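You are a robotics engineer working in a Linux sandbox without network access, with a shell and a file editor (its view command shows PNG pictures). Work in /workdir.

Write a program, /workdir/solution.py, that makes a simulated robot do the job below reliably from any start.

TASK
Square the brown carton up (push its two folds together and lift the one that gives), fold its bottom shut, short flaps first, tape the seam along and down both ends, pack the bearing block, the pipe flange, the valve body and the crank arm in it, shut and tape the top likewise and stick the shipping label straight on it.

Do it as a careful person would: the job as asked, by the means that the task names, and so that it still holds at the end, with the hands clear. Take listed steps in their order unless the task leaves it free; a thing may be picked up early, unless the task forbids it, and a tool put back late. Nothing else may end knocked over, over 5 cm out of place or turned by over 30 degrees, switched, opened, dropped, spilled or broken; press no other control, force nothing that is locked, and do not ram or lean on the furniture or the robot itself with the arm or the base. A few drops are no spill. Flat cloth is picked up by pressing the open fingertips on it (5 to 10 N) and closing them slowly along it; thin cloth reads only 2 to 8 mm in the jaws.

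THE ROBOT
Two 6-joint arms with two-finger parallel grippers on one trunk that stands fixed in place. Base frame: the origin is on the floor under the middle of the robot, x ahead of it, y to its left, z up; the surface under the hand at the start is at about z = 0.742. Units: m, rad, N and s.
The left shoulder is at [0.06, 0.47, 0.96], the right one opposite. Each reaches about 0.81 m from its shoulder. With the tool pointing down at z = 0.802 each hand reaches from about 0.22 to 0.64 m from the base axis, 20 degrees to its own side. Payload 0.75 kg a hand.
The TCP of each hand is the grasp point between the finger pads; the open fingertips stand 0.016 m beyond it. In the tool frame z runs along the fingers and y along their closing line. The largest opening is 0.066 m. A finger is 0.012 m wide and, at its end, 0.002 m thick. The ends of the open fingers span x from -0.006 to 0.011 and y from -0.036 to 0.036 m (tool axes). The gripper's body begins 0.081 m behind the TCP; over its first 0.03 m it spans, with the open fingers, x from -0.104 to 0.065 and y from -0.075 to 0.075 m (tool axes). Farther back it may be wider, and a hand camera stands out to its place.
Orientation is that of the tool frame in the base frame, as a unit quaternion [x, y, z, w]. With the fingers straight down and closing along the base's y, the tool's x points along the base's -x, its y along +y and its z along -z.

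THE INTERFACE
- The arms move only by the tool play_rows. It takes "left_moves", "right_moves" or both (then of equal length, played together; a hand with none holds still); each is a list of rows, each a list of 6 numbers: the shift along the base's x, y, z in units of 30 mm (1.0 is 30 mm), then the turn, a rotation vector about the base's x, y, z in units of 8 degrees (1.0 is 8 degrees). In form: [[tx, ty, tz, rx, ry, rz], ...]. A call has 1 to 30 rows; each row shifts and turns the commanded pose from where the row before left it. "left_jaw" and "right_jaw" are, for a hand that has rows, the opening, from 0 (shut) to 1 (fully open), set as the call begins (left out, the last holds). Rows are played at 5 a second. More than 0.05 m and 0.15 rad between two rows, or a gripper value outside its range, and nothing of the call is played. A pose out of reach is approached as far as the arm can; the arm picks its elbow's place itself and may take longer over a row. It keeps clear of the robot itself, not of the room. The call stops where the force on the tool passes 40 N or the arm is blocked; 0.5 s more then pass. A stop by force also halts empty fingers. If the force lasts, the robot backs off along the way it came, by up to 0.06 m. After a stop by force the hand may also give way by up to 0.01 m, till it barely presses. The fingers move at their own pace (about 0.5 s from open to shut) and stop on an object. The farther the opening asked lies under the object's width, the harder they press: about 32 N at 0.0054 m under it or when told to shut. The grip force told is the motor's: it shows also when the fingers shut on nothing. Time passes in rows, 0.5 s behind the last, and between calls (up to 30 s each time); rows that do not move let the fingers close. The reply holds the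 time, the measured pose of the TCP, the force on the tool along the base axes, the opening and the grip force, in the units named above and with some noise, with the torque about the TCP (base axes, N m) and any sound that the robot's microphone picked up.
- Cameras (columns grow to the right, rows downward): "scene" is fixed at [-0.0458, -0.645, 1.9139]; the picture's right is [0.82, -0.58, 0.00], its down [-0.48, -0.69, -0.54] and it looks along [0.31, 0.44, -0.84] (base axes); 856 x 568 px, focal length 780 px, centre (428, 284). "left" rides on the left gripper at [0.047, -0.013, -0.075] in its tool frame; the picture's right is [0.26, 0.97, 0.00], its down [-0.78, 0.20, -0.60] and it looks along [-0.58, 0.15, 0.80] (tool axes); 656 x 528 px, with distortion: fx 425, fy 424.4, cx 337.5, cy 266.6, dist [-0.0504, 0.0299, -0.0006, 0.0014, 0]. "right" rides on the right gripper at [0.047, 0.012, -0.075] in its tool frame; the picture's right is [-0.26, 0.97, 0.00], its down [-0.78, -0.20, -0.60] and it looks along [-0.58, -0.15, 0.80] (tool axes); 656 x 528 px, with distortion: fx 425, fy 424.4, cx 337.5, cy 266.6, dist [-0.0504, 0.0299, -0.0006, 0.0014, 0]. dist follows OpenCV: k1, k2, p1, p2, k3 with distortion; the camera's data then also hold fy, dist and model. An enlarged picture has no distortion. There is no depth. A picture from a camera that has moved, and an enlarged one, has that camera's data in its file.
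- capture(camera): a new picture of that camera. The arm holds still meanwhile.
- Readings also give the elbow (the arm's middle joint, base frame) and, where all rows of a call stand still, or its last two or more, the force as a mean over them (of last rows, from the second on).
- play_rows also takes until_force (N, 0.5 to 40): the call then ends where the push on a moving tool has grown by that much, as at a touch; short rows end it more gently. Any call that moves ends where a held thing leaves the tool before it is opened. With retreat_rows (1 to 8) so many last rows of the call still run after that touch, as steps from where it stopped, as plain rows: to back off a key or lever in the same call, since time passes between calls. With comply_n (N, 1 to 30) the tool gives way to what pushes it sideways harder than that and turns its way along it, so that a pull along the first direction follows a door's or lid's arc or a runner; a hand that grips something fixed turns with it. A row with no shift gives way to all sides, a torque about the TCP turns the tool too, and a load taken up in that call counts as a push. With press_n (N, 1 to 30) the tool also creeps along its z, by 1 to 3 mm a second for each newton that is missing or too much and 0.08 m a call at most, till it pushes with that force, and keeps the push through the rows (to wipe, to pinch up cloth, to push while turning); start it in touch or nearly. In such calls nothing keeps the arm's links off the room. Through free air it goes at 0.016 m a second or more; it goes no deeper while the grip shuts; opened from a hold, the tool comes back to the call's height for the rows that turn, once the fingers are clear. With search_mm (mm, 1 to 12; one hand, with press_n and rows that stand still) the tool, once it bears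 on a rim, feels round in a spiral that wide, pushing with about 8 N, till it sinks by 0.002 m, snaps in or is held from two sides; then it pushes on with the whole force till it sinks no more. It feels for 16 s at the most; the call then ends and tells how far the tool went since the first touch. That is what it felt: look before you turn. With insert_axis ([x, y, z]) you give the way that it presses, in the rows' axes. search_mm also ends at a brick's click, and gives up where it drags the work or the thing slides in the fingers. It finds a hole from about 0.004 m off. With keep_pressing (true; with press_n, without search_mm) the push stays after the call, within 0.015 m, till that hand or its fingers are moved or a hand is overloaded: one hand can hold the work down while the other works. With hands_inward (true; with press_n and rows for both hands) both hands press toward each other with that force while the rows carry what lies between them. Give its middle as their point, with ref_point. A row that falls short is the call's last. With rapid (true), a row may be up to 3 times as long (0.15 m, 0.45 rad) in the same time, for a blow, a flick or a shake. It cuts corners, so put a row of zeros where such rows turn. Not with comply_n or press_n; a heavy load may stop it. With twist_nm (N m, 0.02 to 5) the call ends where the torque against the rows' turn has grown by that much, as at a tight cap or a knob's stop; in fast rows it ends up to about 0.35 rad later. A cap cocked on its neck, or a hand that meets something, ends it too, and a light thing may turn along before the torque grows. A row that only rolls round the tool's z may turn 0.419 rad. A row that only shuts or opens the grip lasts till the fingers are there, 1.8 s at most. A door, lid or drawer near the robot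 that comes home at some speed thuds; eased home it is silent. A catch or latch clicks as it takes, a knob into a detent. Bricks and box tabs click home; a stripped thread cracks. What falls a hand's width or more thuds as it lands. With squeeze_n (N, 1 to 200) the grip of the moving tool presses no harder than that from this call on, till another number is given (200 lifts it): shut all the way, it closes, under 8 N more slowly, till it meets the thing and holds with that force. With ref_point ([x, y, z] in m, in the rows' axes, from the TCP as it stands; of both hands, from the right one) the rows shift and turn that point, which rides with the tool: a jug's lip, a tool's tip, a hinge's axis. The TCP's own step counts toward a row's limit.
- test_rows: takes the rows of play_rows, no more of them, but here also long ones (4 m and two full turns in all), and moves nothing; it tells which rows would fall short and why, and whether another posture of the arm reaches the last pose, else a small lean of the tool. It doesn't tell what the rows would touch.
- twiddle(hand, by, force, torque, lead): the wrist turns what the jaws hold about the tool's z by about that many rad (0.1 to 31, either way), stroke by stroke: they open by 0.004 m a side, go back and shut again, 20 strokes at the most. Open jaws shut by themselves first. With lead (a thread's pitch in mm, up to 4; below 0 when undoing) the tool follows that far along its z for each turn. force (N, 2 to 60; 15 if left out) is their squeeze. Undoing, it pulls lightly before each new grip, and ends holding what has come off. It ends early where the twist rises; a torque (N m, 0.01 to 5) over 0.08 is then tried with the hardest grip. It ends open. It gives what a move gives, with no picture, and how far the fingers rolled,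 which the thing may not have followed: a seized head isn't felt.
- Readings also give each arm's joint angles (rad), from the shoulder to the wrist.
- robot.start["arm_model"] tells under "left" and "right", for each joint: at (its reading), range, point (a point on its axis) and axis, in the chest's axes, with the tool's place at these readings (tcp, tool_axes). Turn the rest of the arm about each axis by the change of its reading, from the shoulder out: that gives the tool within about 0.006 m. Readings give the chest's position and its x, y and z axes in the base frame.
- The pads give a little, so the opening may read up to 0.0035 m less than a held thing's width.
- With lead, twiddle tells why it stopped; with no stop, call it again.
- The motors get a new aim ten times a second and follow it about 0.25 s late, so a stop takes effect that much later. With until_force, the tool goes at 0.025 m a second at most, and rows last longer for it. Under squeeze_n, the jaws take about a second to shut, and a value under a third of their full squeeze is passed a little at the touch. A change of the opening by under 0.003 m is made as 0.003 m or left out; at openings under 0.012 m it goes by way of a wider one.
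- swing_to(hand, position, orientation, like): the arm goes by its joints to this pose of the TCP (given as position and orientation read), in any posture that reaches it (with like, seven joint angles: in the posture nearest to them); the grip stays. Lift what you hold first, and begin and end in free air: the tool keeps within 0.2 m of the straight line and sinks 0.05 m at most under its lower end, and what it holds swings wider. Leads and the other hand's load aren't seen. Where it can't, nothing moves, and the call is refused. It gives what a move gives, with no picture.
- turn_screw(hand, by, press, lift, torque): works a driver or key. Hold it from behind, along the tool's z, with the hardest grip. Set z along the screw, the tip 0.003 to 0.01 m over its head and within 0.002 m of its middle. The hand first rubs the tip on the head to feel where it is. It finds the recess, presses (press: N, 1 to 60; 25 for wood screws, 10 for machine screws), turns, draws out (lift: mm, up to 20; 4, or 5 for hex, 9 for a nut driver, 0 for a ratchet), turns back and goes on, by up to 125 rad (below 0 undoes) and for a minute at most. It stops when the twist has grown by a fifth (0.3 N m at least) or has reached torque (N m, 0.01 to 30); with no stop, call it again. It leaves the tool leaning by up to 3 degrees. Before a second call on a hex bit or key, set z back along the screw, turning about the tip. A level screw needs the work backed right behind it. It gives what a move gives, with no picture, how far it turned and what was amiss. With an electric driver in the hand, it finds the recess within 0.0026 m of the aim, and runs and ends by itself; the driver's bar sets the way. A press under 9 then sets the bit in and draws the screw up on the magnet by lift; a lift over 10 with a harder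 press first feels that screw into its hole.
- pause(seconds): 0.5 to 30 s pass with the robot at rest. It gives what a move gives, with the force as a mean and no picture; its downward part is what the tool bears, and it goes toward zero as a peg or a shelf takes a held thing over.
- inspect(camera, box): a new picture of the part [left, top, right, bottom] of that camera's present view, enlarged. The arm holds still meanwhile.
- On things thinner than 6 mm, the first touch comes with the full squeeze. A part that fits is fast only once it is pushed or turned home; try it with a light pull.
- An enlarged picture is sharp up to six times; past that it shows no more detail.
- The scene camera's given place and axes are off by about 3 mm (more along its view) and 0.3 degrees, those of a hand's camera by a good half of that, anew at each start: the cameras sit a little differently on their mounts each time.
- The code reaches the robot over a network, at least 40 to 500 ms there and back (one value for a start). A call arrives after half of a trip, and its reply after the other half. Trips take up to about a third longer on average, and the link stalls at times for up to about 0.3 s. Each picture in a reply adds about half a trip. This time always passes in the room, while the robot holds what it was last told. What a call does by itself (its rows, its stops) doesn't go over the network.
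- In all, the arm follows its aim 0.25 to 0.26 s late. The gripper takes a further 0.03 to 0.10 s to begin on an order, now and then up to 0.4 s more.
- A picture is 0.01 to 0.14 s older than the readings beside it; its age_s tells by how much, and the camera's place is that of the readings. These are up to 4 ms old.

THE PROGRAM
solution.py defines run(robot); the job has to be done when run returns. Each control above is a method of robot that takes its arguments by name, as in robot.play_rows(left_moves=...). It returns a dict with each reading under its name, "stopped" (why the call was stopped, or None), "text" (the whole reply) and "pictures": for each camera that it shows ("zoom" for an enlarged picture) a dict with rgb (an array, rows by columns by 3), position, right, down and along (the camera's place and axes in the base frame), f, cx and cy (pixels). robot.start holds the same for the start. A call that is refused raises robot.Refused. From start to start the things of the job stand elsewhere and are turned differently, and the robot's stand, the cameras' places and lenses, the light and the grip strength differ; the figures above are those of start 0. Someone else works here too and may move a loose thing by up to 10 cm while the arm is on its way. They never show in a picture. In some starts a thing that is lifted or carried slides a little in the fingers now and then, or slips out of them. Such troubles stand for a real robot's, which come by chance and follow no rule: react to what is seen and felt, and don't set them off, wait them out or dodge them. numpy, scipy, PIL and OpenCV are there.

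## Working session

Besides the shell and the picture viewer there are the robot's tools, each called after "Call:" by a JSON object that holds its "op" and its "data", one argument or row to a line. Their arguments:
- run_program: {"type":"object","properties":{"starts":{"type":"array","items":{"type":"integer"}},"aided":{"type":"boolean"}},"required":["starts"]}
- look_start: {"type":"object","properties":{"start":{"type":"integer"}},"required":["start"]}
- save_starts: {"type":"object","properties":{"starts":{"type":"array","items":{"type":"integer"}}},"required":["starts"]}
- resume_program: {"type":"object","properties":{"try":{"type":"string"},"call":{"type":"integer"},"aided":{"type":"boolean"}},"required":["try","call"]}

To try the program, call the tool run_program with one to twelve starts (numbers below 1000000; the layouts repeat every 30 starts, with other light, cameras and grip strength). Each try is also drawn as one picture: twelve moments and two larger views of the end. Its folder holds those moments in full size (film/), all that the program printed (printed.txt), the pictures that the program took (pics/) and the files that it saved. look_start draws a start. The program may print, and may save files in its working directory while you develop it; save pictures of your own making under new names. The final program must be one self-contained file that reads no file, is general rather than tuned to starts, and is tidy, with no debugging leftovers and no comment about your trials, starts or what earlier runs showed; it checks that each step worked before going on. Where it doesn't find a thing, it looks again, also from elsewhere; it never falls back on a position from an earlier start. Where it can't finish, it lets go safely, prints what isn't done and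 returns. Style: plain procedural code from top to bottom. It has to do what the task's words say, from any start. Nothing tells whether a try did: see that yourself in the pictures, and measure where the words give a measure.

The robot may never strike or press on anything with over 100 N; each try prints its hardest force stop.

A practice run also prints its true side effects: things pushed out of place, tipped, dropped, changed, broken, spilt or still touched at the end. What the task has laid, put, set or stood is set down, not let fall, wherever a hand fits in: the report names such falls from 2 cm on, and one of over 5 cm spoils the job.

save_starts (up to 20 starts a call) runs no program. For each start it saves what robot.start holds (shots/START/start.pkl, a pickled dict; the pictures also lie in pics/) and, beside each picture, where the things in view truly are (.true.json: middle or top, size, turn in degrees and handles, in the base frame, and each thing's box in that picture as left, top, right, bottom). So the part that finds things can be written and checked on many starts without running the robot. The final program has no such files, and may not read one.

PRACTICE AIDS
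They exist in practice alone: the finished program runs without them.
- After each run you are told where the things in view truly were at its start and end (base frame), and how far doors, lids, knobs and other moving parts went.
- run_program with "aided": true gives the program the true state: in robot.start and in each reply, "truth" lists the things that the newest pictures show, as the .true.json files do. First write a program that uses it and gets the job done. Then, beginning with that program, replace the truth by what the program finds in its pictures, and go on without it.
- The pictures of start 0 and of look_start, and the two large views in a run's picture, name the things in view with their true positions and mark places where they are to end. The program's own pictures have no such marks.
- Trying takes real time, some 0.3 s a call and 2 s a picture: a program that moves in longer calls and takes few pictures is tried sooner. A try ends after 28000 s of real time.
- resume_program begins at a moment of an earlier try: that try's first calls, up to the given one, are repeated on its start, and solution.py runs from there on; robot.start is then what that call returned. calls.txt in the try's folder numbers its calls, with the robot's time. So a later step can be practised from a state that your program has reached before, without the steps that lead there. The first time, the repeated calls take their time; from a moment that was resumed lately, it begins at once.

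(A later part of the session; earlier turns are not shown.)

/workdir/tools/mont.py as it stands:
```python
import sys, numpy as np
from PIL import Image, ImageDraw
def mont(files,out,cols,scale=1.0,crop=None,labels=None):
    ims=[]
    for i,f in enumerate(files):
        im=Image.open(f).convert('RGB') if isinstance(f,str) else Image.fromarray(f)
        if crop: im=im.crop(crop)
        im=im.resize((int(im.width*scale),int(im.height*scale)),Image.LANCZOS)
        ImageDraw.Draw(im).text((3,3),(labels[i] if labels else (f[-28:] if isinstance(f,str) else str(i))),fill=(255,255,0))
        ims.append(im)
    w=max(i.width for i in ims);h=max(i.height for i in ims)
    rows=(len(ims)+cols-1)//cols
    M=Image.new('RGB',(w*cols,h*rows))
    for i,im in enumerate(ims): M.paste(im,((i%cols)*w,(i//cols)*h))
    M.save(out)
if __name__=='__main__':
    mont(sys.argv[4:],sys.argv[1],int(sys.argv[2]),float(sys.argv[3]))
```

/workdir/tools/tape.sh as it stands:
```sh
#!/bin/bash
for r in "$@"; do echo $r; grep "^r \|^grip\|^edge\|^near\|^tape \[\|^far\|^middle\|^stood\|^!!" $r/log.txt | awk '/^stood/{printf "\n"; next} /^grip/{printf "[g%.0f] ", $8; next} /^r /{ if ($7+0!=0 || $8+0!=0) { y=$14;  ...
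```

Call:
{"op": "run_program", "data": {
  "starts": [66,67,68,69,70,71,72,73],
  "aided": true
}}

```text
start 66: the program ran to its end; ended at 1315 s after 887 calls; force stops 0; side effects: none; picture: runs/107_start66/film.png
truly, at the start (base frame, m): brown carton middle [0.364, -0.015, 0.744], turned -77.0 degrees; bearing block middle [0.341, 0.403, 0.754], turned -120.0 degrees; brown carton inside top [0.32, -0.025, 0.82], turned -77.0 degrees; pipe flange middle [0.247, -0.413, 0.756], turned 89.0 degrees; valve body middle [0.475, 0.383, 0.757], turned -3.0 degrees; crank arm middle [0.309, -0.544, 0.752], turned -86.0 degrees; shipping label middle [0.363, 0.257, 0.815], turned -91.0 degrees; brown carton back wall middle [0.397, -0.161, 0.753], turned to 178.0 degrees (shut 90.0, open 0.0); brown carton right wall middle [0.405, -0.196, 0.746], turned to 2.0 degrees (shut 90.0, open 0.0); brown carton back bottom flap middle [0.311, -0.181, 0.753], turned to 0.0 degrees (shut 90.0, open 0.0); brown carton back top flap middle [0.484, -0.141, 0.753], turned to 0.0 degrees (shut 90.0, open 0.0); brown carton right bottom flap middle [0.322, -0.214, 0.746], turned to -0.0 degrees (shut 90.0, open 0.0); brown carton right top flap middle [0.488, -0.176, 0.746], turned to -0.0 degrees (shut 90.0, open 0.0); label feeder middle [0.389, 0.256, 0.777], turned -91.0 degrees; brown carton left wall middle [0.356, 0.019, 0.75], turned to 2.0 degrees (shut 90.0, open 0.0); brown carton front bottom flap middle [0.277, -0.035, 0.744], turned to 0.0 degrees (shut 90.0, open 0.0)
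truly, at the end (base frame, m): brown carton middle [0.386, 0.029, 0.794], turned -27.0 degrees; shipping label middle [0.363, 0.257, 0.815], turned -91.0 degrees; brown carton back top flap middle [0.337, -0.076, 0.845], turned to 90.1 degrees (shut 90.0, open 0.0); brown carton front top flap middle [0.369, -0.006, 0.845], turned to 90.3 degrees (shut 90.0, open 0.0); brown carton left top flap middle [0.287, -0.007, 0.841], turned to 90.0 degrees (shut 90.0, open 0.0); brown carton right top flap middle [0.418, -0.074, 0.841], turned to 90.0 degrees (shut 90.0, open 0.0); brown carton back wall middle [0.32, -0.11, 0.794], turned to 91.1 degrees (shut 90.0, open 0.0); brown carton left wall middle [0.253, 0.009, 0.794], turned to 88.9 degrees (shut 90.0, open 0.0); brown carton right wall middle [0.453, -0.091, 0.794], turned to 88.9 degrees (shut 90.0, open 0.0); brown carton back bottom flap middle [0.337, -0.076, 0.744], turned to 90.0 degrees (shut 90.0, open 0.0); brown carton left bottom flap middle [0.287, -0.007, 0.747], turned to 89.7 degrees (shut 90.0, open 0.0); label feeder middle [0.389, 0.256, 0.777], turned -91.0 degrees; red tape gun middle [0.454, -0.393, 0.769], turned -6.0 degrees
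truly, parts that move: brown carton back wall turns from 90 (shut) to 0 (open) degrees: 178 at the start, 45 to 178 on the way, 91.1 at the end; brown carton right wall turns from 90 (shut) to 0 (open) degrees: 2 at the start, 2 to 135 on the way, 88.9 at the end; brown carton back bottom flap turns from 90 (shut) to 0 (open) degrees: 0 at the start, -2.5 to 90.3 on the way, 90 at the end; brown carton back top flap turns from 90 (shut) to 0 (open) degrees: 0 at the start, -79.2 to 90.3 on the way, 90.1 at the end; brown carton right bottom flap turns from 90 (shut) to 0 (open) degrees: -0 at the start, -0 to 144 on the way, 89.7 at the end; brown carton right top flap turns from 90 (shut) to 0 (open) degrees: -0 at the start, -0 to 144.5 on the way, 90 at the end; brown carton left wall turns from 90 (shut) to 0 (open) degrees: 2 at the start, 2 to 135 on the way, 88.9 at the end; brown carton front bottom flap turns from 90 (shut) to 0 (open) degrees: 0 at the start, -2.3 to 90.3 on the way, 90 at the end
the label isn't in the jaws
the label isn't in the jaws
the label isn't in the jaws
FAILED label Trouble("the label isn't straight on the carton")

start 67: the program ran to its end; ended at 885 s after 589 calls; force stops 0; side effects: none; picture: runs/107_start67/film.png
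truly, at the start (base frame, m): brown carton middle [0.488, 0.025, 0.744], turned -101.0 degrees; bearing block middle [0.414, 0.215, 0.754], turned -1.0 degrees; brown carton inside top [0.444, 0.034, 0.82], turned -101.0 degrees; pipe flange middle [0.358, -0.292, 0.757], turned 63.0 degrees; valve body middle [0.463, 0.406, 0.757], turned 124.0 degrees; crank arm middle [0.371, -0.409, 0.752], turned -62.0 degrees; shipping label middle [0.511, 0.274, 0.815], turned -88.0 degrees; brown carton back bottom flap middle [0.373, -0.106, 0.753], turned to 0.0 degrees (shut 90.0, open 0.0); brown carton right bottom flap middle [0.371, -0.141, 0.746], turned to -0.0 degrees (shut 90.0, open 0.0); label feeder middle [0.537, 0.275, 0.777], turned -88.0 degrees; brown carton front bottom flap middle [0.401, 0.042, 0.744], turned to 0.0 degrees (shut 90.0, open 0.0); brown carton back wall middle [0.46, -0.122, 0.753], turned to 178.0 degrees (shut 90.0, open 0.0); brown carton right wall middle [0.454, -0.157, 0.746], turned to 2.0 degrees (shut 90.0, open 0.0); brown carton left bottom flap middle [0.411, 0.076, 0.75], turned to 0.0 degrees (shut 90.0, open 0.0); brown carton left wall middle [0.495, 0.06, 0.75], turned to 2.0 degrees (shut 90.0, open 0.0); brown carton back top flap middle [0.548, -0.138, 0.753], turned to 0.0 degrees (shut 90.0, open 0.0)
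truly, at the end (base frame, m): brown carton middle [0.446, 0.037, 0.794], turned -27.0 degrees; bearing block middle [0.36, -0.036, 0.763], turned 155.0 degrees; brown carton inside top [0.411, -0.031, 0.75], turned -27.0 degrees; pipe flange middle [0.358, -0.294, 0.757], turned 62.0 degrees; valve body middle [0.463, 0.406, 0.757], turned 124.0 degrees; crank arm middle [0.371, -0.409, 0.752], turned -62.0 degrees; shipping label middle [0.511, 0.274, 0.815], turned -88.0 degrees; brown carton left top flap middle [0.314, 0.018, 0.879], turned to 0.0 degrees (shut 90.0, open 0.0); brown carton left wall middle [0.314, 0.018, 0.794], turned to 87.6 degrees (shut 90.0, open 0.0); brown carton back top flap middle [0.371, -0.125, 0.874], turned to -40.8 degrees (shut 90.0, open 0.0); brown carton front top flap middle [0.457, 0.06, 0.874], turned to -41.2 degrees (shut 90.0, open 0.0); brown carton left bottom flap middle [0.349, 0.002, 0.748], turned to 89.8 degrees (shut 90.0, open 0.0); brown carton back wall middle [0.382, -0.102, 0.794], turned to 92.4 degrees (shut 90.0, open 0.0); brown carton right top flap middle [0.514, -0.083, 0.879], turned to -0.0 degrees (shut 90.0, open 0.0); brown carton front bottom flap middle [0.429, 0.003, 0.744], turned to 90.1 degrees (shut 90.0, open 0.0); brown carton back bottom flap middle [0.399, -0.068, 0.744], turned to 90.0 degrees (shut 90.0, open 0.0)
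truly, parts that move: brown carton back bottom flap turns from 90 (shut) to 0 (open) degrees: 0 at the start, 0 to 90.4 on the way, 90 at the end; brown carton right bottom flap turns from 90 (shut) to 0 (open) degrees: -0 at the start, -0 to 156.8 on the way, 91.4 at the end; brown carton front bottom flap turns from 90 (shut) to 0 (open) degrees: 0 at the start, 0 to 90.4 on the way, 90.1 at the end; brown carton back wall turns from 90 (shut) to 0 (open) degrees: 178 at the start, 45 to 178 on the way, 92.4 at the end; brown carton right wall turns from 90 (shut) to 0 (open) degrees: 2 at the start, 2 to 135 on the way, 87.6 at the end; brown carton left bottom flap turns from 90 (shut) to 0 (open) degrees: 0 at the start, 0 to 140.6 on the way, 89.8 at the end; brown carton left wall turns from 90 (shut) to 0 (open) degrees: 2 at the start, 2 to 135 on the way, 87.6 at the end; brown carton back top flap turns from 90 (shut) to 0 (open) degrees: 0 at the start, -79.8 to 3.2 on the way, -40.8 at the end
the bearing block can't be found
the bearing block can't be found
the bearing block can't be found
FAILED packed Trouble("the bearing block isn't in the carton")

start 68: the program ran to its end; ended at 1409 s after 783 calls; force stops 0; side effects: none; picture: runs/107_start68/film.png
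truly, at the start (base frame, m): brown carton middle [0.447, 0.015, 0.744], turned -75.0 degrees; bearing block middle [0.4, 0.297, 0.754], turned 110.0 degrees; brown carton inside top [0.404, 0.003, 0.82], turned -75.0 degrees; pipe flange middle [0.323, -0.298, 0.757], turned 79.0 degrees; valve body middle [0.474, 0.313, 0.757], turned -98.0 degrees; crank arm middle [0.445, -0.506, 0.752], turned -4.0 degrees; shipping label middle [0.586, 0.265, 0.815], turned -107.0 degrees; brown carton back bottom flap middle [0.4, -0.153, 0.753], turned to 0.0 degrees (shut 90.0, open 0.0); brown carton front bottom flap middle [0.361, -0.008, 0.744], turned to 0.0 degrees (shut 90.0, open 0.0); brown carton back wall middle [0.485, -0.13, 0.753], turned to 178.0 degrees (shut 90.0, open 0.0); brown carton left bottom flap middle [0.356, 0.027, 0.75], turned to 0.0 degrees (shut 90.0, open 0.0); brown carton left wall middle [0.438, 0.049, 0.75], turned to 2.0 degrees (shut 90.0, open 0.0); brown carton left top flap middle [0.52, 0.07, 0.75], turned to 0.0 degrees (shut 90.0, open 0.0); brown carton back top flap middle [0.571, -0.107, 0.753], turned to 0.0 degrees (shut 90.0, open 0.0); label feeder middle [0.611, 0.258, 0.777], turned -107.0 degrees; brown carton front top flap middle [0.533, 0.037, 0.744], turned to 0.0 degrees (shut 90.0, open 0.0)
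truly, at the end (base frame, m): brown carton middle [0.431, 0.055, 0.794], turned -25.0 degrees; shipping label middle [0.419, 0.02, 0.847], turned -115.0 degrees; red tape gun middle [0.533, -0.368, 0.769], turned 26.0 degrees; brown carton back wall middle [0.371, -0.086, 0.794], turned to 92.5 degrees (shut 90.0, open 0.0); brown carton back top flap middle [0.387, -0.052, 0.845], turned to 89.6 degrees (shut 90.0, open 0.0); brown carton left top flap middle [0.335, 0.017, 0.841], turned to 90.0 degrees (shut 90.0, open 0.0); brown carton left wall middle [0.3, 0.032, 0.794], turned to 87.5 degrees (shut 90.0, open 0.0); brown carton right top flap middle [0.467, -0.049, 0.841], turned to 90.0 degrees (shut 90.0, open 0.0); brown carton front top flap middle [0.415, 0.021, 0.845], turned to 90.3 degrees (shut 90.0, open 0.0); label feeder middle [0.611, 0.258, 0.777], turned -107.0 degrees
truly, parts that move: brown carton back bottom flap turns from 90 (shut) to 0 (open) degrees: 0 at the start, -0.2 to 90.4 on the way, 90 at the end; brown carton front bottom flap turns from 90 (shut) to 0 (open) degrees: 0 at the start, 0 to 90.3 on the way, 90 at the end; brown carton back wall turns from 90 (shut) to 0 (open) degrees: 178 at the start, 45 to 178 on the way, 92.5 at the end; brown carton left bottom flap turns from 90 (shut) to 0 (open) degrees: 0 at the start, 0 to 146.3 on the way, 89.7 at the end; brown carton left wall turns from 90 (shut) to 0 (open) degrees: 2 at the start, 2 to 135 on the way, 87.5 at the end; brown carton left top flap turns from 90 (shut) to 0 (open) degrees: 0 at the start, 0 to 144.9 on the way, 90 at the end; brown carton back top flap turns from 90 (shut) to 0 (open) degrees: 0 at the start, -81.9 to 90.3 on the way, 89.6 at the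 end; brown carton front top flap turns from 90 (shut) to 0 (open) degrees: 0 at the start, -81.3 to 90.3 on the way, 90.3 at the end

start 69: the program ran to its end; ended at 1804 s after 898 calls; force stops 0; side effects: none; picture: runs/107_start69/film.png
truly, at the start (base frame, m): brown carton middle [0.405, 0.058, 0.744], turned -66.0 degrees; bearing block middle [0.249, 0.287, 0.754], turned -5.0 degrees; brown carton inside top [0.365, 0.04, 0.82], turned -66.0 degrees; pipe flange middle [0.269, -0.305, 0.756], turned -87.0 degrees; valve body middle [0.26, 0.481, 0.757], turned -19.0 degrees; crank arm middle [0.251, -0.424, 0.752], turned 101.0 degrees; shipping label middle [0.399, 0.354, 0.815], turned -61.0 degrees; label feeder middle [0.422, 0.367, 0.777], turned -61.0 degrees; brown carton back bottom flap middle [0.385, -0.115, 0.753], turned to 0.0 degrees (shut 90.0, open 0.0); brown carton right bottom flap middle [0.403, -0.146, 0.746], turned to -0.0 degrees (shut 90.0, open 0.0); brown carton left top flap middle [0.469, 0.124, 0.75], turned to 0.0 degrees (shut 90.0, open 0.0); brown carton left wall middle [0.391, 0.09, 0.75], turned to 2.0 degrees (shut 90.0, open 0.0); brown carton back wall middle [0.467, -0.079, 0.753], turned to 178.0 degrees (shut 90.0, open 0.0); brown carton front bottom flap middle [0.324, 0.022, 0.744], turned to 0.0 degrees (shut 90.0, open 0.0); brown carton front top flap middle [0.487, 0.094, 0.744], turned to 0.0 degrees (shut 90.0, open 0.0); brown carton right wall middle [0.481, -0.111, 0.746], turned to 2.0 degrees (shut 90.0, open 0.0)
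truly, at the end (base frame, m): brown carton middle [0.375, 0.038, 0.794], turned -25.0 degrees; shipping label middle [0.36, -0.001, 0.847], turned -115.0 degrees; label feeder middle [0.422, 0.367, 0.777], turned -61.0 degrees; red tape gun middle [0.48, -0.344, 0.769], turned -1.0 degrees; brown carton back wall middle [0.313, -0.102, 0.794], turned to 91.4 degrees (shut 90.0, open 0.0); brown carton back top flap middle [0.329, -0.068, 0.845], turned to 89.9 degrees (shut 90.0, open 0.0); brown carton right top flap middle [0.41, -0.064, 0.838], turned to 95.4 degrees (shut 90.0, open 0.0); brown carton right wall middle [0.445, -0.08, 0.794], turned to 88.6 degrees (shut 90.0, open 0.0); brown carton left top flap middle [0.278, 0.0, 0.841], turned to 90.0 degrees (shut 90.0, open 0.0); brown carton front top flap middle [0.359, 0.004, 0.845], turned to 90.3 degrees (shut 90.0, open 0.0); brown carton left wall middle [0.243, 0.015, 0.794], turned to 88.6 degrees (shut 90.0, open 0.0)
truly, parts that move: brown carton back bottom flap turns from 90 (shut) to 0 (open) degrees: 0 at the start, -1.6 to 90.3 on the way, 90 at the end; brown carton right bottom flap turns from 90 (shut) to 0 (open) degrees: -0 at the start, -0 to 137.6 on the way, 89.7 at the end; brown carton left top flap turns from 90 (shut) to 0 (open) degrees: 0 at the start, 0 to 138.6 on the way, 90 at the end; brown carton left wall turns from 90 (shut) to 0 (open) degrees: 2 at the start, 2 to 135 on the way, 88.6 at the end; brown carton back wall turns from 90 (shut) to 0 (open) degrees: 178 at the start, 45 to 178 on the way, 91.4 at the end; brown carton front bottom flap turns from 90 (shut) to 0 (open) degrees: 0 at the start, -0.9 to 90.3 on the way, 90 at the end; brown carton front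 top flap turns from 90 (shut) to 0 (open) degrees: 0 at the start, -81.2 to 90.5 on the way, 90.3 at the end; brown carton right wall turns from 90 (shut) to 0 (open) degrees: 2 at the start, 2 to 135 on the way, 88.6 at the end
the arms were stopped in row 9 (right hand): the held thing left the tool; the commanded pose is now the measured one
the tape gun has slipped out of the hand

start 70: the program ran to its end; ended at 1691 s after 937 calls; force stops 0; side effects: none; picture: runs/107_start70/film.png
truly, at the start (base frame, m): brown carton middle [0.451, -0.015, 0.744], turned -98.0 degrees; bearing block middle [0.311, 0.298, 0.754], turned -55.0 degrees; brown carton inside top [0.407, -0.009, 0.82], turned -98.0 degrees; pipe flange middle [0.369, -0.335, 0.756], turned -72.0 degrees; valve body middle [0.467, 0.424, 0.757], turned -148.0 degrees; crank arm middle [0.383, -0.446, 0.752], turned -105.0 degrees; shipping label middle [0.486, 0.296, 0.815], turned -102.0 degrees; brown carton back bottom flap middle [0.342, -0.151, 0.753], turned to 0.0 degrees (shut 90.0, open 0.0); brown carton left bottom flap middle [0.372, 0.032, 0.75], turned to 0.0 degrees (shut 90.0, open 0.0); brown carton back wall middle [0.43, -0.164, 0.753], turned to 178.0 degrees (shut 90.0, open 0.0); brown carton front bottom flap middle [0.363, -0.003, 0.744], turned to 0.0 degrees (shut 90.0, open 0.0); brown carton left wall middle [0.456, 0.02, 0.75], turned to 2.0 degrees (shut 90.0, open 0.0); brown carton back top flap middle [0.518, -0.176, 0.753], turned to 0.0 degrees (shut 90.0, open 0.0); label feeder middle [0.512, 0.29, 0.777], turned -102.0 degrees; brown carton front top flap middle [0.539, -0.028, 0.744], turned to 0.0 degrees (shut 90.0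, open 0.0); brown carton left top flap middle [0.54, 0.008, 0.75], turned to 0.0 degrees (shut 90.0, open 0.0)
truly, at the end (base frame, m): brown carton middle [0.423, 0.059, 0.794], turned -23.0 degrees; shipping label middle [0.411, 0.019, 0.847], turned -113.0 degrees; label feeder middle [0.512, 0.29, 0.777], turned -102.0 degrees; brown carton back wall middle [0.366, -0.084, 0.794], turned to 91.6 degrees (shut 90.0, open 0.0); brown carton back top flap middle [0.381, -0.049, 0.845], turned to 89.9 degrees (shut 90.0, open 0.0); brown carton left top flap middle [0.327, 0.018, 0.841], turned to 90.0 degrees (shut 90.0, open 0.0); red tape gun middle [0.598, -0.403, 0.769], turned -12.0 degrees; brown carton left wall middle [0.291, 0.032, 0.794], turned to 88.4 degrees (shut 90.0, open 0.0); brown carton front top flap middle [0.408, 0.024, 0.845], turned to 90.3 degrees (shut 90.0, open 0.0); brown carton right top flap middle [0.462, -0.042, 0.841], turned to 90.0 degrees (shut 90.0, open 0.0)
truly, parts that move: brown carton back bottom flap turns from 90 (shut) to 0 (open) degrees: 0 at the start, 0 to 90.4 on the way, 90 at the end; brown carton left bottom flap turns from 90 (shut) to 0 (open) degrees: 0 at the start, 0 to 142.5 on the way, 89.7 at the end; brown carton back wall turns from 90 (shut) to 0 (open) degrees: 178 at the start, 45 to 178 on the way, 91.6 at the end; brown carton front bottom flap turns from 90 (shut) to 0 (open) degrees: 0 at the start, 0 to 90.3 on the way, 90 at the end; brown carton left wall turns from 90 (shut) to 0 (open) degrees: 2 at the start, 2 to 135 on the way, 88.4 at the end; brown carton back top flap turns from 90 (shut) to 0 (open) degrees: 0 at the start, -83 to 90.3 on the way, 89.9 at the end; brown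 carton front top flap turns from 90 (shut) to 0 (open) degrees: 0 at the start, -84.7 to 90.3 on the way, 90.3 at the end; brown carton left top flap turns from 90 (shut) to 0 (open) degrees: 0 at the start, 0 to 144.9 on the way, 90 at the end
the tape doesn't come off the roll

start 71: the program ran to its end; ended at 1445 s after 814 calls; force stops 0; side effects: none; picture: runs/107_start71/film.png
truly, at the start (base frame, m): brown carton middle [0.452, 0.031, 0.744], turned -83.0 degrees; bearing block middle [0.321, 0.299, 0.754], turned -111.0 degrees; pipe flange middle [0.295, -0.279, 0.756], turned 125.0 degrees; valve body middle [0.31, 0.403, 0.757], turned -81.0 degrees; crank arm middle [0.292, -0.432, 0.752], turned 30.0 degrees; shipping label middle [0.475, 0.347, 0.815], turned -100.0 degrees; brown carton back bottom flap middle [0.383, -0.129, 0.753], turned to 0.0 degrees (shut 90.0, open 0.0); brown carton right bottom flap middle [0.391, -0.164, 0.746], turned to -0.0 degrees (shut 90.0, open 0.0); brown carton left bottom flap middle [0.364, 0.055, 0.75], turned to 0.0 degrees (shut 90.0, open 0.0); label feeder middle [0.501, 0.343, 0.777], turned -100.0 degrees; brown carton left wall middle [0.448, 0.065, 0.75], turned to 2.0 degrees (shut 90.0, open 0.0); brown carton back wall middle [0.471, -0.118, 0.753], turned to 178.0 degrees (shut 90.0, open 0.0); brown carton right wall middle [0.475, -0.153, 0.746], turned to 2.0 degrees (shut 90.0, open 0.0); brown carton front bottom flap middle [0.364, 0.02, 0.744], turned to 0.0 degrees (shut 90.0, open 0.0); brown carton left top flap middle [0.532, 0.076, 0.75], turned to 0.0 degrees (shut 90.0, open 0.0); brown carton back top flap middle [0.559, -0.107, 0.753], turned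 to 0.0 degrees (shut 90.0, open 0.0)
truly, at the end (base frame, m): brown carton middle [0.378, 0.025, 0.794], turned -24.0 degrees; shipping label middle [0.364, -0.015, 0.847], turned -114.0 degrees; label feeder middle [0.501, 0.343, 0.777], turned -100.0 degrees; brown carton back wall middle [0.32, -0.117, 0.794], turned to 91.4 degrees (shut 90.0, open 0.0); red tape gun middle [0.52, -0.374, 0.769], turned -7.0 degrees; brown carton back top flap middle [0.335, -0.082, 0.845], turned to 89.8 degrees (shut 90.0, open 0.0); brown carton right top flap middle [0.416, -0.077, 0.841], turned to 90.0 degrees (shut 90.0, open 0.0); brown carton right wall middle [0.452, -0.091, 0.794], turned to 88.6 degrees (shut 90.0, open 0.0); brown carton left top flap middle [0.282, -0.016, 0.841], turned to 90.0 degrees (shut 90.0, open 0.0); brown carton front top flap middle [0.363, -0.01, 0.845], turned to 90.3 degrees (shut 90.0, open 0.0); brown carton left wall middle [0.247, -0.002, 0.794], turned to 88.6 degrees (shut 90.0, open 0.0)
truly, parts that move: brown carton back bottom flap turns from 90 (shut) to 0 (open) degrees: 0 at the start, 0 to 90.3 on the way, 90 at the end; brown carton right bottom flap turns from 90 (shut) to 0 (open) degrees: -0 at the start, -0 to 145 on the way, 89.7 at the end; brown carton left bottom flap turns from 90 (shut) to 0 (open) degrees: 0 at the start, 0 to 144.7 on the way, 89.7 at the end; brown carton left wall turns from 90 (shut) to 0 (open) degrees: 2 at the start, 2 to 135 on the way, 88.6 at the end; brown carton back wall turns from 90 (shut) to 0 (open) degrees: 178 at the start, 45 to 178 on the way, 91.4 at the end; brown carton right wall turns from 90 (shut) to 0 (open) degrees: 2 at the start, 2 to 135 on the way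, 88.6 at the end; brown carton front bottom flap turns from 90 (shut) to 0 (open) degrees: 0 at the start, 0 to 90.3 on the way, 90 at the end; brown carton left top flap turns from 90 (shut) to 0 (open) degrees: 0 at the start, 0 to 138.7 on the way, 90 at the end

start 72: the program ran to its end; ended at 1214 s after 817 calls; force stops 0; side effects: none; picture: runs/107_start72/film.png
truly, at the start (base frame, m): brown carton middle [0.492, -0.002, 0.744], turned -101.0 degrees; bearing block middle [0.325, 0.292, 0.754], turned -40.0 degrees; brown carton inside top [0.449, 0.007, 0.82], turned -101.0 degrees; pipe flange middle [0.319, -0.335, 0.756], turned -81.0 degrees; valve body middle [0.323, 0.441, 0.757], turned 88.0 degrees; crank arm middle [0.354, -0.49, 0.752], turned 42.0 degrees; shipping label middle [0.466, 0.357, 0.815], turned -88.0 degrees; brown carton back bottom flap middle [0.375, -0.131, 0.753], turned to 0.0 degrees (shut 90.0, open 0.0); brown carton back wall middle [0.463, -0.149, 0.753], turned to 178.0 degrees (shut 90.0, open 0.0); brown carton front bottom flap middle [0.405, 0.016, 0.744], turned to 0.0 degrees (shut 90.0, open 0.0); brown carton left bottom flap middle [0.416, 0.05, 0.75], turned to 0.0 degrees (shut 90.0, open 0.0); brown carton left wall middle [0.499, 0.033, 0.75], turned to 2.0 degrees (shut 90.0, open 0.0); brown carton back top flap middle [0.55, -0.166, 0.753], turned to 0.0 degrees (shut 90.0, open 0.0); brown carton front top flap middle [0.579, -0.019, 0.744], turned to 0.0 degrees (shut 90.0, open 0.0); brown carton left top flap middle [0.583, 0.016, 0.75], turned to 0.0 degrees (shut 90.0, open 0.0); label feeder middle [0.492, 0.358, 0.777], turned -88.0 degrees
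truly, at the end (base frame, m): brown carton middle [0.384, 0.049, 0.794], turned -25.0 degrees; shipping label middle [0.373, 0.012, 0.847], turned -115.0 degrees; label feeder middle [0.492, 0.358, 0.777], turned -88.0 degrees; brown carton back wall middle [0.324, -0.092, 0.794], turned to 92.5 degrees (shut 90.0, open 0.0); brown carton back top flap middle [0.34, -0.057, 0.845], turned to 89.7 degrees (shut 90.0, open 0.0); red tape gun middle [0.55, -0.359, 0.769], turned -7.0 degrees; brown carton right top flap middle [0.42, -0.054, 0.841], turned to 90.0 degrees (shut 90.0, open 0.0); brown carton left top flap middle [0.288, 0.012, 0.841], turned to 90.0 degrees (shut 90.0, open 0.0); brown carton left wall middle [0.253, 0.026, 0.794], turned to 87.5 degrees (shut 90.0, open 0.0); brown carton front top flap middle [0.368, 0.015, 0.845], turned to 90.3 degrees (shut 90.0, open 0.0); brown carton right wall middle [0.455, -0.069, 0.794], turned to 87.5 degrees (shut 90.0, open 0.0)
truly, parts that move: brown carton back bottom flap turns from 90 (shut) to 0 (open) degrees: 0 at the start, -1.5 to 90.4 on the way, 90 at the end; brown carton back wall turns from 90 (shut) to 0 (open) degrees: 178 at the start, 45 to 178 on the way, 92.5 at the end; brown carton front bottom flap turns from 90 (shut) to 0 (open) degrees: 0 at the start, -3.3 to 90.4 on the way, 90 at the end; brown carton left bottom flap turns from 90 (shut) to 0 (open) degrees: 0 at the start, 0 to 134.3 on the way, 89.7 at the end; brown carton left wall turns from 90 (shut) to 0 (open) degrees: 2 at the start, 2 to 135 on the way, 87.5 at the end; brown carton back top flap turns from 90 (shut) to 0 (open) degrees: 0 at the start, -80.2 to 90.3 on the way, 89.7 at the end; brown carton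 front top flap turns from 90 (shut) to 0 (open) degrees: 0 at the start, -81.9 to 90.3 on the way, 90.3 at the end; brown carton left top flap turns from 90 (shut) to 0 (open) degrees: 0 at the start, 0 to 144.9 on the way, 90 at the end

start 73: the program ran to its end; ended at 1255 s after 826 calls; force stops 0; side effects: none; picture: runs/107_start73/film.png
truly, at the start (base frame, m): brown carton middle [0.485, -0.017, 0.744], turned -87.0 degrees; bearing block middle [0.376, 0.285, 0.754], turned -28.0 degrees; brown carton inside top [0.441, -0.02, 0.82], turned -87.0 degrees; pipe flange middle [0.339, -0.277, 0.756], turned -151.0 degrees; valve body middle [0.38, 0.376, 0.757], turned 23.0 degrees; crank arm middle [0.335, -0.408, 0.752], turned -86.0 degrees; shipping label middle [0.492, 0.327, 0.815], turned -78.0 degrees; brown carton back bottom flap middle [0.406, -0.172, 0.753], turned to 0.0 degrees (shut 90.0, open 0.0); brown carton front bottom flap middle [0.397, -0.023, 0.744], turned to 0.0 degrees (shut 90.0, open 0.0); brown carton left bottom flap middle [0.398, 0.013, 0.75], turned to 0.0 degrees (shut 90.0, open 0.0); brown carton right bottom flap middle [0.412, -0.207, 0.746], turned to -0.0 degrees (shut 90.0, open 0.0); brown carton back wall middle [0.494, -0.167, 0.753], turned to 178.0 degrees (shut 90.0, open 0.0); brown carton left wall middle [0.483, 0.018, 0.75], turned to 2.0 degrees (shut 90.0, open 0.0); brown carton right wall middle [0.497, -0.202, 0.746], turned to 2.0 degrees (shut 90.0, open 0.0); brown carton back top flap middle [0.583, -0.161, 0.753], turned to 0.0 degrees (shut 90.0, open 0.0); brown carton front top flap middle [0.574, -0.012, 0.744], turned to 0.0 degrees (shut 90.0, open 0.0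)
truly, at the end (base frame, m): brown carton middle [0.413, 0.073, 0.794], turned -20.0 degrees; shipping label middle [0.402, 0.033, 0.847], turned -110.0 degrees; label feeder middle [0.518, 0.332, 0.777], turned -78.0 degrees; brown carton back wall middle [0.365, -0.073, 0.794], turned to 91.4 degrees (shut 90.0, open 0.0); brown carton back top flap middle [0.378, -0.037, 0.845], turned to 89.9 degrees (shut 90.0, open 0.0); brown carton left top flap middle [0.32, 0.025, 0.841], turned to 90.0 degrees (shut 90.0, open 0.0); red tape gun middle [0.601, -0.38, 0.769], turned -9.0 degrees; brown carton front top flap middle [0.4, 0.037, 0.845], turned to 90.3 degrees (shut 90.0, open 0.0); brown carton left wall middle [0.284, 0.037, 0.794], turned to 88.6 degrees (shut 90.0, open 0.0); brown carton right top flap middle [0.458, -0.026, 0.841], turned to 90.0 degrees (shut 90.0, open 0.0)
truly, parts that move: brown carton back bottom flap turns from 90 (shut) to 0 (open) degrees: 0 at the start, 0 to 90.4 on the way, 90 at the end; brown carton front bottom flap turns from 90 (shut) to 0 (open) degrees: 0 at the start, 0 to 90.4 on the way, 90 at the end; brown carton left bottom flap turns from 90 (shut) to 0 (open) degrees: 0 at the start, 0 to 142.7 on the way, 89.7 at the end; brown carton right bottom flap turns from 90 (shut) to 0 (open) degrees: -0 at the start, -0 to 156 on the way, 89.7 at the end; brown carton back wall turns from 90 (shut) to 0 (open) degrees: 178 at the start, 45 to 178 on the way, 91.4 at the end; brown carton left wall turns from 90 (shut) to 0 (open) degrees: 2 at the start, 2 to 135 on the way, 88.6 at the end; brown carton right wall turns from 90 (shut) to 0 (open) degrees: 2 at the start, 2 to 135 on the way, 88.6 at the end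; brown carton back top flap turns from 90 (shut) to 0 (open) degrees: 0 at the start, -99.4 to 90.3 on the way, 89.9 at the end
```

```bash
cd /workdir; tools/tape.sh runs/107_start*; grep -h "gun off" runs/107_*/log.txt | awk '{printf "%d/%d ",$3*1000,$4}'; echo; sed -n '/saved tape2/,$p' runs/107_start66/log.txt | cut -c1-170 | head -24
```

```text
runs/107_start66

[g49] [g53] (a0 y-4 x-125)......[g51] (a0 y-7 x-125)......[g52] (a-11 y-16 x-125).....R.R.R far [g53] (a0 y-5 x-107).R.R.R.R.R.R.R. middle R.R..R...R. edge [g52] (a0 y-6 x125)RR....[g52] (a0 y-10 x125)R.R.. near [g52] ...S[g53] ################## ???___________???? 
[g45] [g46] (a0 y-11 x-125).R.R.R far [g49] (a0 y-9 x-107).R.R.R.R.R.R.R. middle R.R.R.R.R edge [g50] (a0 y-2 x125).R.R.R[g49] (a0 y-6 x125)RRR near [g49] ...S[g50] ##################  !!  !!  !!  !! 

runs/107_start67

[g36] [g35] (a0 y-3 x-125).R.R.R far [g35] (a0 y-1 x-107).R.R.R.R.R.R.R. middle R.R.R.R.R edge [g36] (a0 y5 x125)RR.R near [g36] ...S[g38] #?################ ???___________????  !!  !!  !!  !! 

runs/107_start68

[g36] [g35] (a0 y-1 x-125).R.R.R far [g36] (a0 y-7 x-107).R.R.R.R.R.R.R. middle R.R.R.R.R edge [g38] (a0 y7 x125)RR..R near [g37] ...S[g38] ################## ???___________???? 
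[g36] [g37] (a0 y-1 x-125).R.R.R far [g39] (a0 y-10 x-107)R.R.R.R.R.R.R. middle .RR.R..RR edge [g40] (a0 y0 x125)RR.R near [g42] ...S[g42] ################## 

runs/107_start69

[g34] [g33] (a0 y-2 x-125)......[g34] (a0 y-5 x-125)R.R.R far [g36] (a0 y3 x-107).R.R.R.R.R.R.R. middle R.R.R.R.R edge [g37] (a0 y-0 x125)RR.R near [g36] ...S[g42] ################## ???___________????  !!  !! 
[g33] [g33] (a0 y-8 x-125)R.R.R far [g35] (a0 y-1 x-107).R.R.R.R.R.R.R. middle .RR.R..RR edge [g36] (a0 y3 x125)RR..R near [g37] ...S[g40] ################## 

runs/107_start70

[g38] [g38] (a0 y-4 x-125).R.R..R far [g39] (a0 y-5 x-107).R.R.R.R.R.R.R. middle R.R.R.R.R edge [g39] (a0 y-4 x125)RR.R near [g37] ...S[g46] ################## ???___________???? 
[g38] [g38] (a0 y3 x-125).RR[g40] (a0 y-4 x-125)RR[g41] (a-11 y-21 x-125)..........[g39] (a11 y-6 x-125).RR[g38] (a-22 y-49 x-125)..........[g39] (a22 y0 x-125).RR !! [g41] 
[g38] [g38] (a0 y-2 x-125)R.R.R far [g40] (a0 y-6 x-107)R.R.R.R.R.R.R. middle R.R..R.RR edge [g40] (a0 y-2 x125)RR.R near [g44] ...S[g47] ################## 

runs/107_start71

[g40] [g40] (a0 y-2 x-125).R.R.R far [g42] (a0 y-3 x-107)R.R.R.R.R.R.R. middle R.R.R.R.R edge [g42] (a0 y0 x125)RR.R near [g40] ...S[g48] ################## ???__________????? 
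[g38] [g38] (a0 y-4 x-125)RR[g39] (a0 y-4 x-125).R.R.R far [g41] (a0 y-6 x-107)R.R.R.R.R.R.R. middle R.R.R.R.R edge [g43] (a0 y8 x125)RR.R near [g43] R[g49] ################## 

runs/107_start72

[g33] [g33] (a0 y-2 x-125).R.R.R far [g35] (a0 y-2 x-107).R.R.R.R.R.R.R. middle R.R.R.R.R edge [g34] (a0 y-1 x125).R.R.R near [g33] ...S[g41] ################## ???___________???? 
[g35] [g35] (a0 y-1 x-125).RS[g37] (a0 y-3 x-125)......R..R far [g38] (a0 y-3 x-107).R..R.R.R.R.R.R middle .R.R..RR.R edge [g39] (a0 y3 x125)R.R.R near [g38] R[g47] ################## 

runs/107_start73

[g33] [g33] (a0 y-2 x-125).R.R.R far [g34] (a0 y1 x-107)R.R.R.R.R.R.R. middle R.R.R.R.R edge [g36] (a0 y4 x125).R.R...[g36] (a0 y4 x125)RR.. near [g35] ...S[g49] #?################ ???___________???? 
[g34] [g33] (a0 y-5 x-125)R.R.R far [g35] (a0 y-3 x-107).R.R.R.R.R..R.R middle .R.RR..R.R edge [g34] (a0 y3 x125)R.R.R near [g33] R[g43] ################## 

7/12 3/12 8/17 15/18 16/18 7/7 51/0 3/0 11/7 12/14 19/13 19/15 5/3 5/3 5/9 5/9 18/15 21/17 
== saved tape2 call 744 t 1129.4
cpu 8.4
spot label [0.3637, 0.2601, -0.0275] 0.9076 0.9551
label grip -2.9324 [0.866, 0.5, 0.0] [0.0, 0.0, 1.0]
odd left hand out of reach, approached as far as the arm can: row 16 (row 16: the arm would meet the robot's body; short by 0.004 m and 0.017 rad)
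odd left hand out of reach, approached as far as the arm can: row 1 (row 1: the arm would meet the robot's body; short by 0.032 m and 0.017 rad)
odd left hand out of reach, approached as far as the arm can: row 1 (row 1: the arm would meet the robot's body; short by 0.044 m and 0.017 rad)
open [0.386, 0.029, 0.794] -27.0 90 ftf=90 ktf=90 ltf=90 lw=89 rtf=90
shares [0.89]
carton is upright [0.3542, -0.0395] [63.4, 91.3] 0.89
anchor left [-1.0, 2.0, -4.0, 0.0, -0.0, -0.0] None
label fit [0.299, 0.2622, 0.0479] [1.2303, 21.7645] [[106, 4]]
label fit [0.9573, 0.6886, 0.0736] [2.0406, 21.9627] [[117, 2]]
!! trouble the label isn't in the jaws
anchor left [2.0, -0.0, -1.0, 0.0, -0.0, -0.0] None
anchor right [1.0, 1.0, -0.0, 0.0, 1.0, -0.0] None
odd left hand out of reach, approached as far as the arm can: row 7 (row 7: the arm would meet the robot's body; short by 0.012 m and 0.0 rad)
odd left hand out of reach, approached as far as the arm can: row 1 (row 1: the arm would meet the robot's body; short by 0.003 m and 0.0 rad)
anchor left [-2.0, -3.0, 12.0, -2.0, -1.0, 0.0] None
shares [0.89]
carton is upright [0.3543, -0.0397] [63.5, 91.2] 0.89
spot label [0.3635, -0.0032, 2.7067] 0.2887 0.0
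label off None
spot label [0.3623, 0.2593, -0.0275] 0.9394 0.9611
```

```bash
cd /workdir; sed -n '/saved open/,$p' runs/107_start67/log.txt | cut -c1-190 | head -14; grep -h "^spot" runs/107_*/log.txt | awk '$NF>0{print}' | wc -l; grep -h -B1 "^packed" runs/107_*/log.txt | grep spot | awk '{printf "%s %.2f %.2f; ",$2,$(NF-1),$NF}'; ls runs/107_start67/f_* | tail -1; ls runs/107_start66/f_* | tail -1
```

```text
== saved open call 440 t 691.1
cpu 2.2
spot bearing block [0.4119, 0.2162, -0.0697] 0.9483 1.0
pack plan bearing block 0.5186 [180.0, 0.8969] [-0.0454, -0.0307] [182.1484, -12.6542, 0.6464] [0.8894, 1.108, 2.8789, 2.7867, 4.3813, 0.8301] [1.7323, 0.5882] [0.6182, 3.0418, 2.0535, 0.8]
still there bearing block 0.8304 [0.0009, 0.0011]
lifted [-1.8573, 1.6263, -1.4172, 5.5903, 3.0547, -5.9854] 0.0401
set down [-2.1962, -0.8227, 0.7217] [2.1962, 0.8227, -5.7217, 1.219, -1.0213, -2.2872] 0.0401
shares [0.88]
carton is upright [0.4158, -0.0328] [63.1, 92.3, -41.8, 0.3, -40.6, -0.6] 0.88
spot bearing block [0.3618, -0.0368, 2.7658] 0.4342 0.0
spot bearing block [0.5105, 0.2602, -3.1416] 0.3266 0.0
spot bearing block [0.462, 0.412, 0.6391] 0.5096 0.4058
spot bearing block [0.466, 0.408, 2.1751] 0.5282 0.4677
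spot bearing block [0.46, 0.41, 0.6391] 0.5618 0.5147
173
bearing 0.91 0.94; pipe 0.94 0.97; valve 0.86 0.91; crank 0.96 0.94; bearing 0.80 0.83; pipe 0.88 0.93; valve 0.86 0.80; crank 0.96 0.93; bearing 0.88 0.87; pipe 0.96 0.96; valve 0.85 0.90; crank 0.97 0.95; bearing 0.87 0.85; pipe 0.89 0.94; valve 0.88 0.90; crank 0.96 0.93; bearing 0.87 0.87; pipe 0.94 0.97; valve 0.85 0.88; crank 0.96 0.96; bearing 0.90 0.91; pipe 0.96 0.96; valve 0.82 0.77; crank 0.97 0.94; bearing 0.80 0.83; pipe 0.90 0.94; valve 0.87 0.88; crank 0.95 0.90; runs/107_start67/f_050.png
runs/107_start66/f_073.png
```

```bash
cd /workdir; grep -n "capture" runs/107_start67/calls.txt | awk -F: '$1>465 && $1<485' | head; ls runs/107_start67/pics | awk -F_ '{print $1}' | uniq | tail -32 | tr '\n' ' '; sed -n 465,482p runs/107_start67/calls.txt | cut -c1-90; grep -h "label grip" runs/10[2357]*/log.txt | cut -c1-80 | awk '{printf "%s ",$3}'
```

```text
472:472 738.0 s capture
473:473 738.2 s capture
477:477 741.4 s capture
481:481 747.3 s capture
484:484 751.0 s capture
545 548 551 558 559 560 563 567 570 573 576 580 583 586 589 596 597 598 601 605 608 611 615 618 621 624 627 634 635 636 639 640 465 729.2 s play_rows
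466 730.0 s play_rows
467 731.2 s play_rows
468 732.6 s play_rows
469 734.3 s play_rows
470 736.9 s play_rows
471 738.0 s pause
472 738.0 s capture
473 738.2 s capture
474 738.3 s inspect
475 740.3 s play_rows
476 741.3 s pause
477 741.4 s capture
478 744.0 s play_rows
479 746.1 s play_rows
480 747.2 s pause
481 747.3 s capture
482 749.8 s play_rows
-0.663 1.0 0.91 1.0 -0.7275 0.5033 1.0 -0.8972 1.0 -2.9324 -2.9544 -2.9482 1.0 1.0 1.0 1.0 1.0 1.0 
```

```bash
cd /workdir; ls runs/107_start67/pics | grep -E "^(47|48)" | grep png | tr '\n' ' '; python3 tools/mont.py /tmp/o.png 2 1 $(ls runs/107_start67/pics/* | grep -E "/(52[0-9]|51[0-9])_left.png" | head -2)
```

```text
485_left.png 486_right.png 487_zoom.png 
```

```bash
cd /workdir; ls runs/107_start67/pics | grep png | sed -n '/^4[4-9]\|^5[0-2]/p' | tr '\n' ' '; python3 tools/mont.py /tmp/o.png 2 1 runs/107_start67/pics/487_zoom.png $(ls runs/107_start67/pics/49*_left.png | head -1)
```

```text
445_left.png 446_right.png 447_zoom.png 466_left.png 467_right.png 468_zoom.png 485_left.png 486_right.png 487_zoom.png 491_left.png 496_left.png 520_left.png 521_right.png 522_zoom.png 525_left.png 529_left.png 
```

View /tmp/o.png

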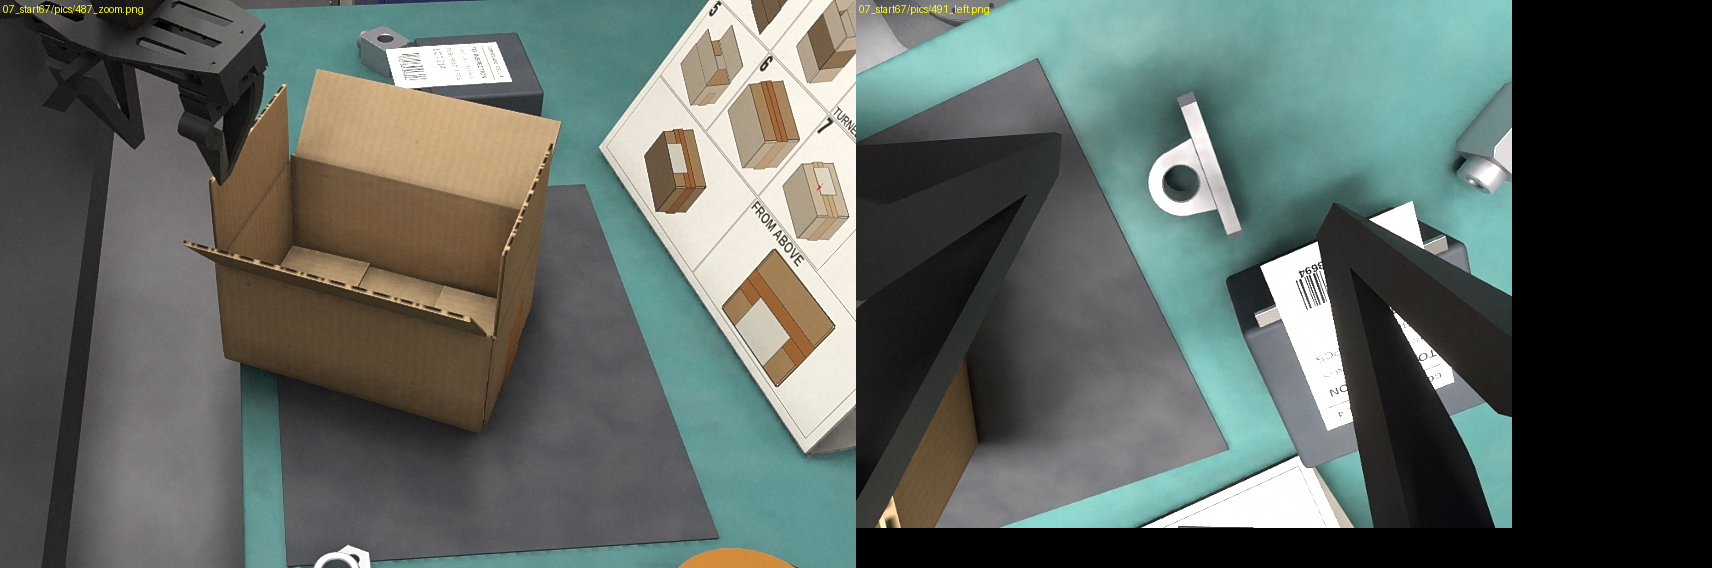

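```bash
cd /workdir; python3 - <<'EOF'
import cv2,numpy as np
a=cv2.imread('runs/107_start67/pics/525_left.png');z=cv2.imread('runs/107_start67/pics/487_zoom.png')[0:420,590:856]
cv2.imwrite('/tmp/o.png',np.hstack([a,cv2.resize(z,(334,528),interpolation=cv2.INTER_CUBIC)]))
EOF
ls runs/*/s_*card* 2>/dev/null | head
```

```text
runs/102_start45/s_001_card.png
runs/102_start51/s_001_card.png
runs/102_start52/s_001_card.png
runs/102_start54/s_001_card.png
```

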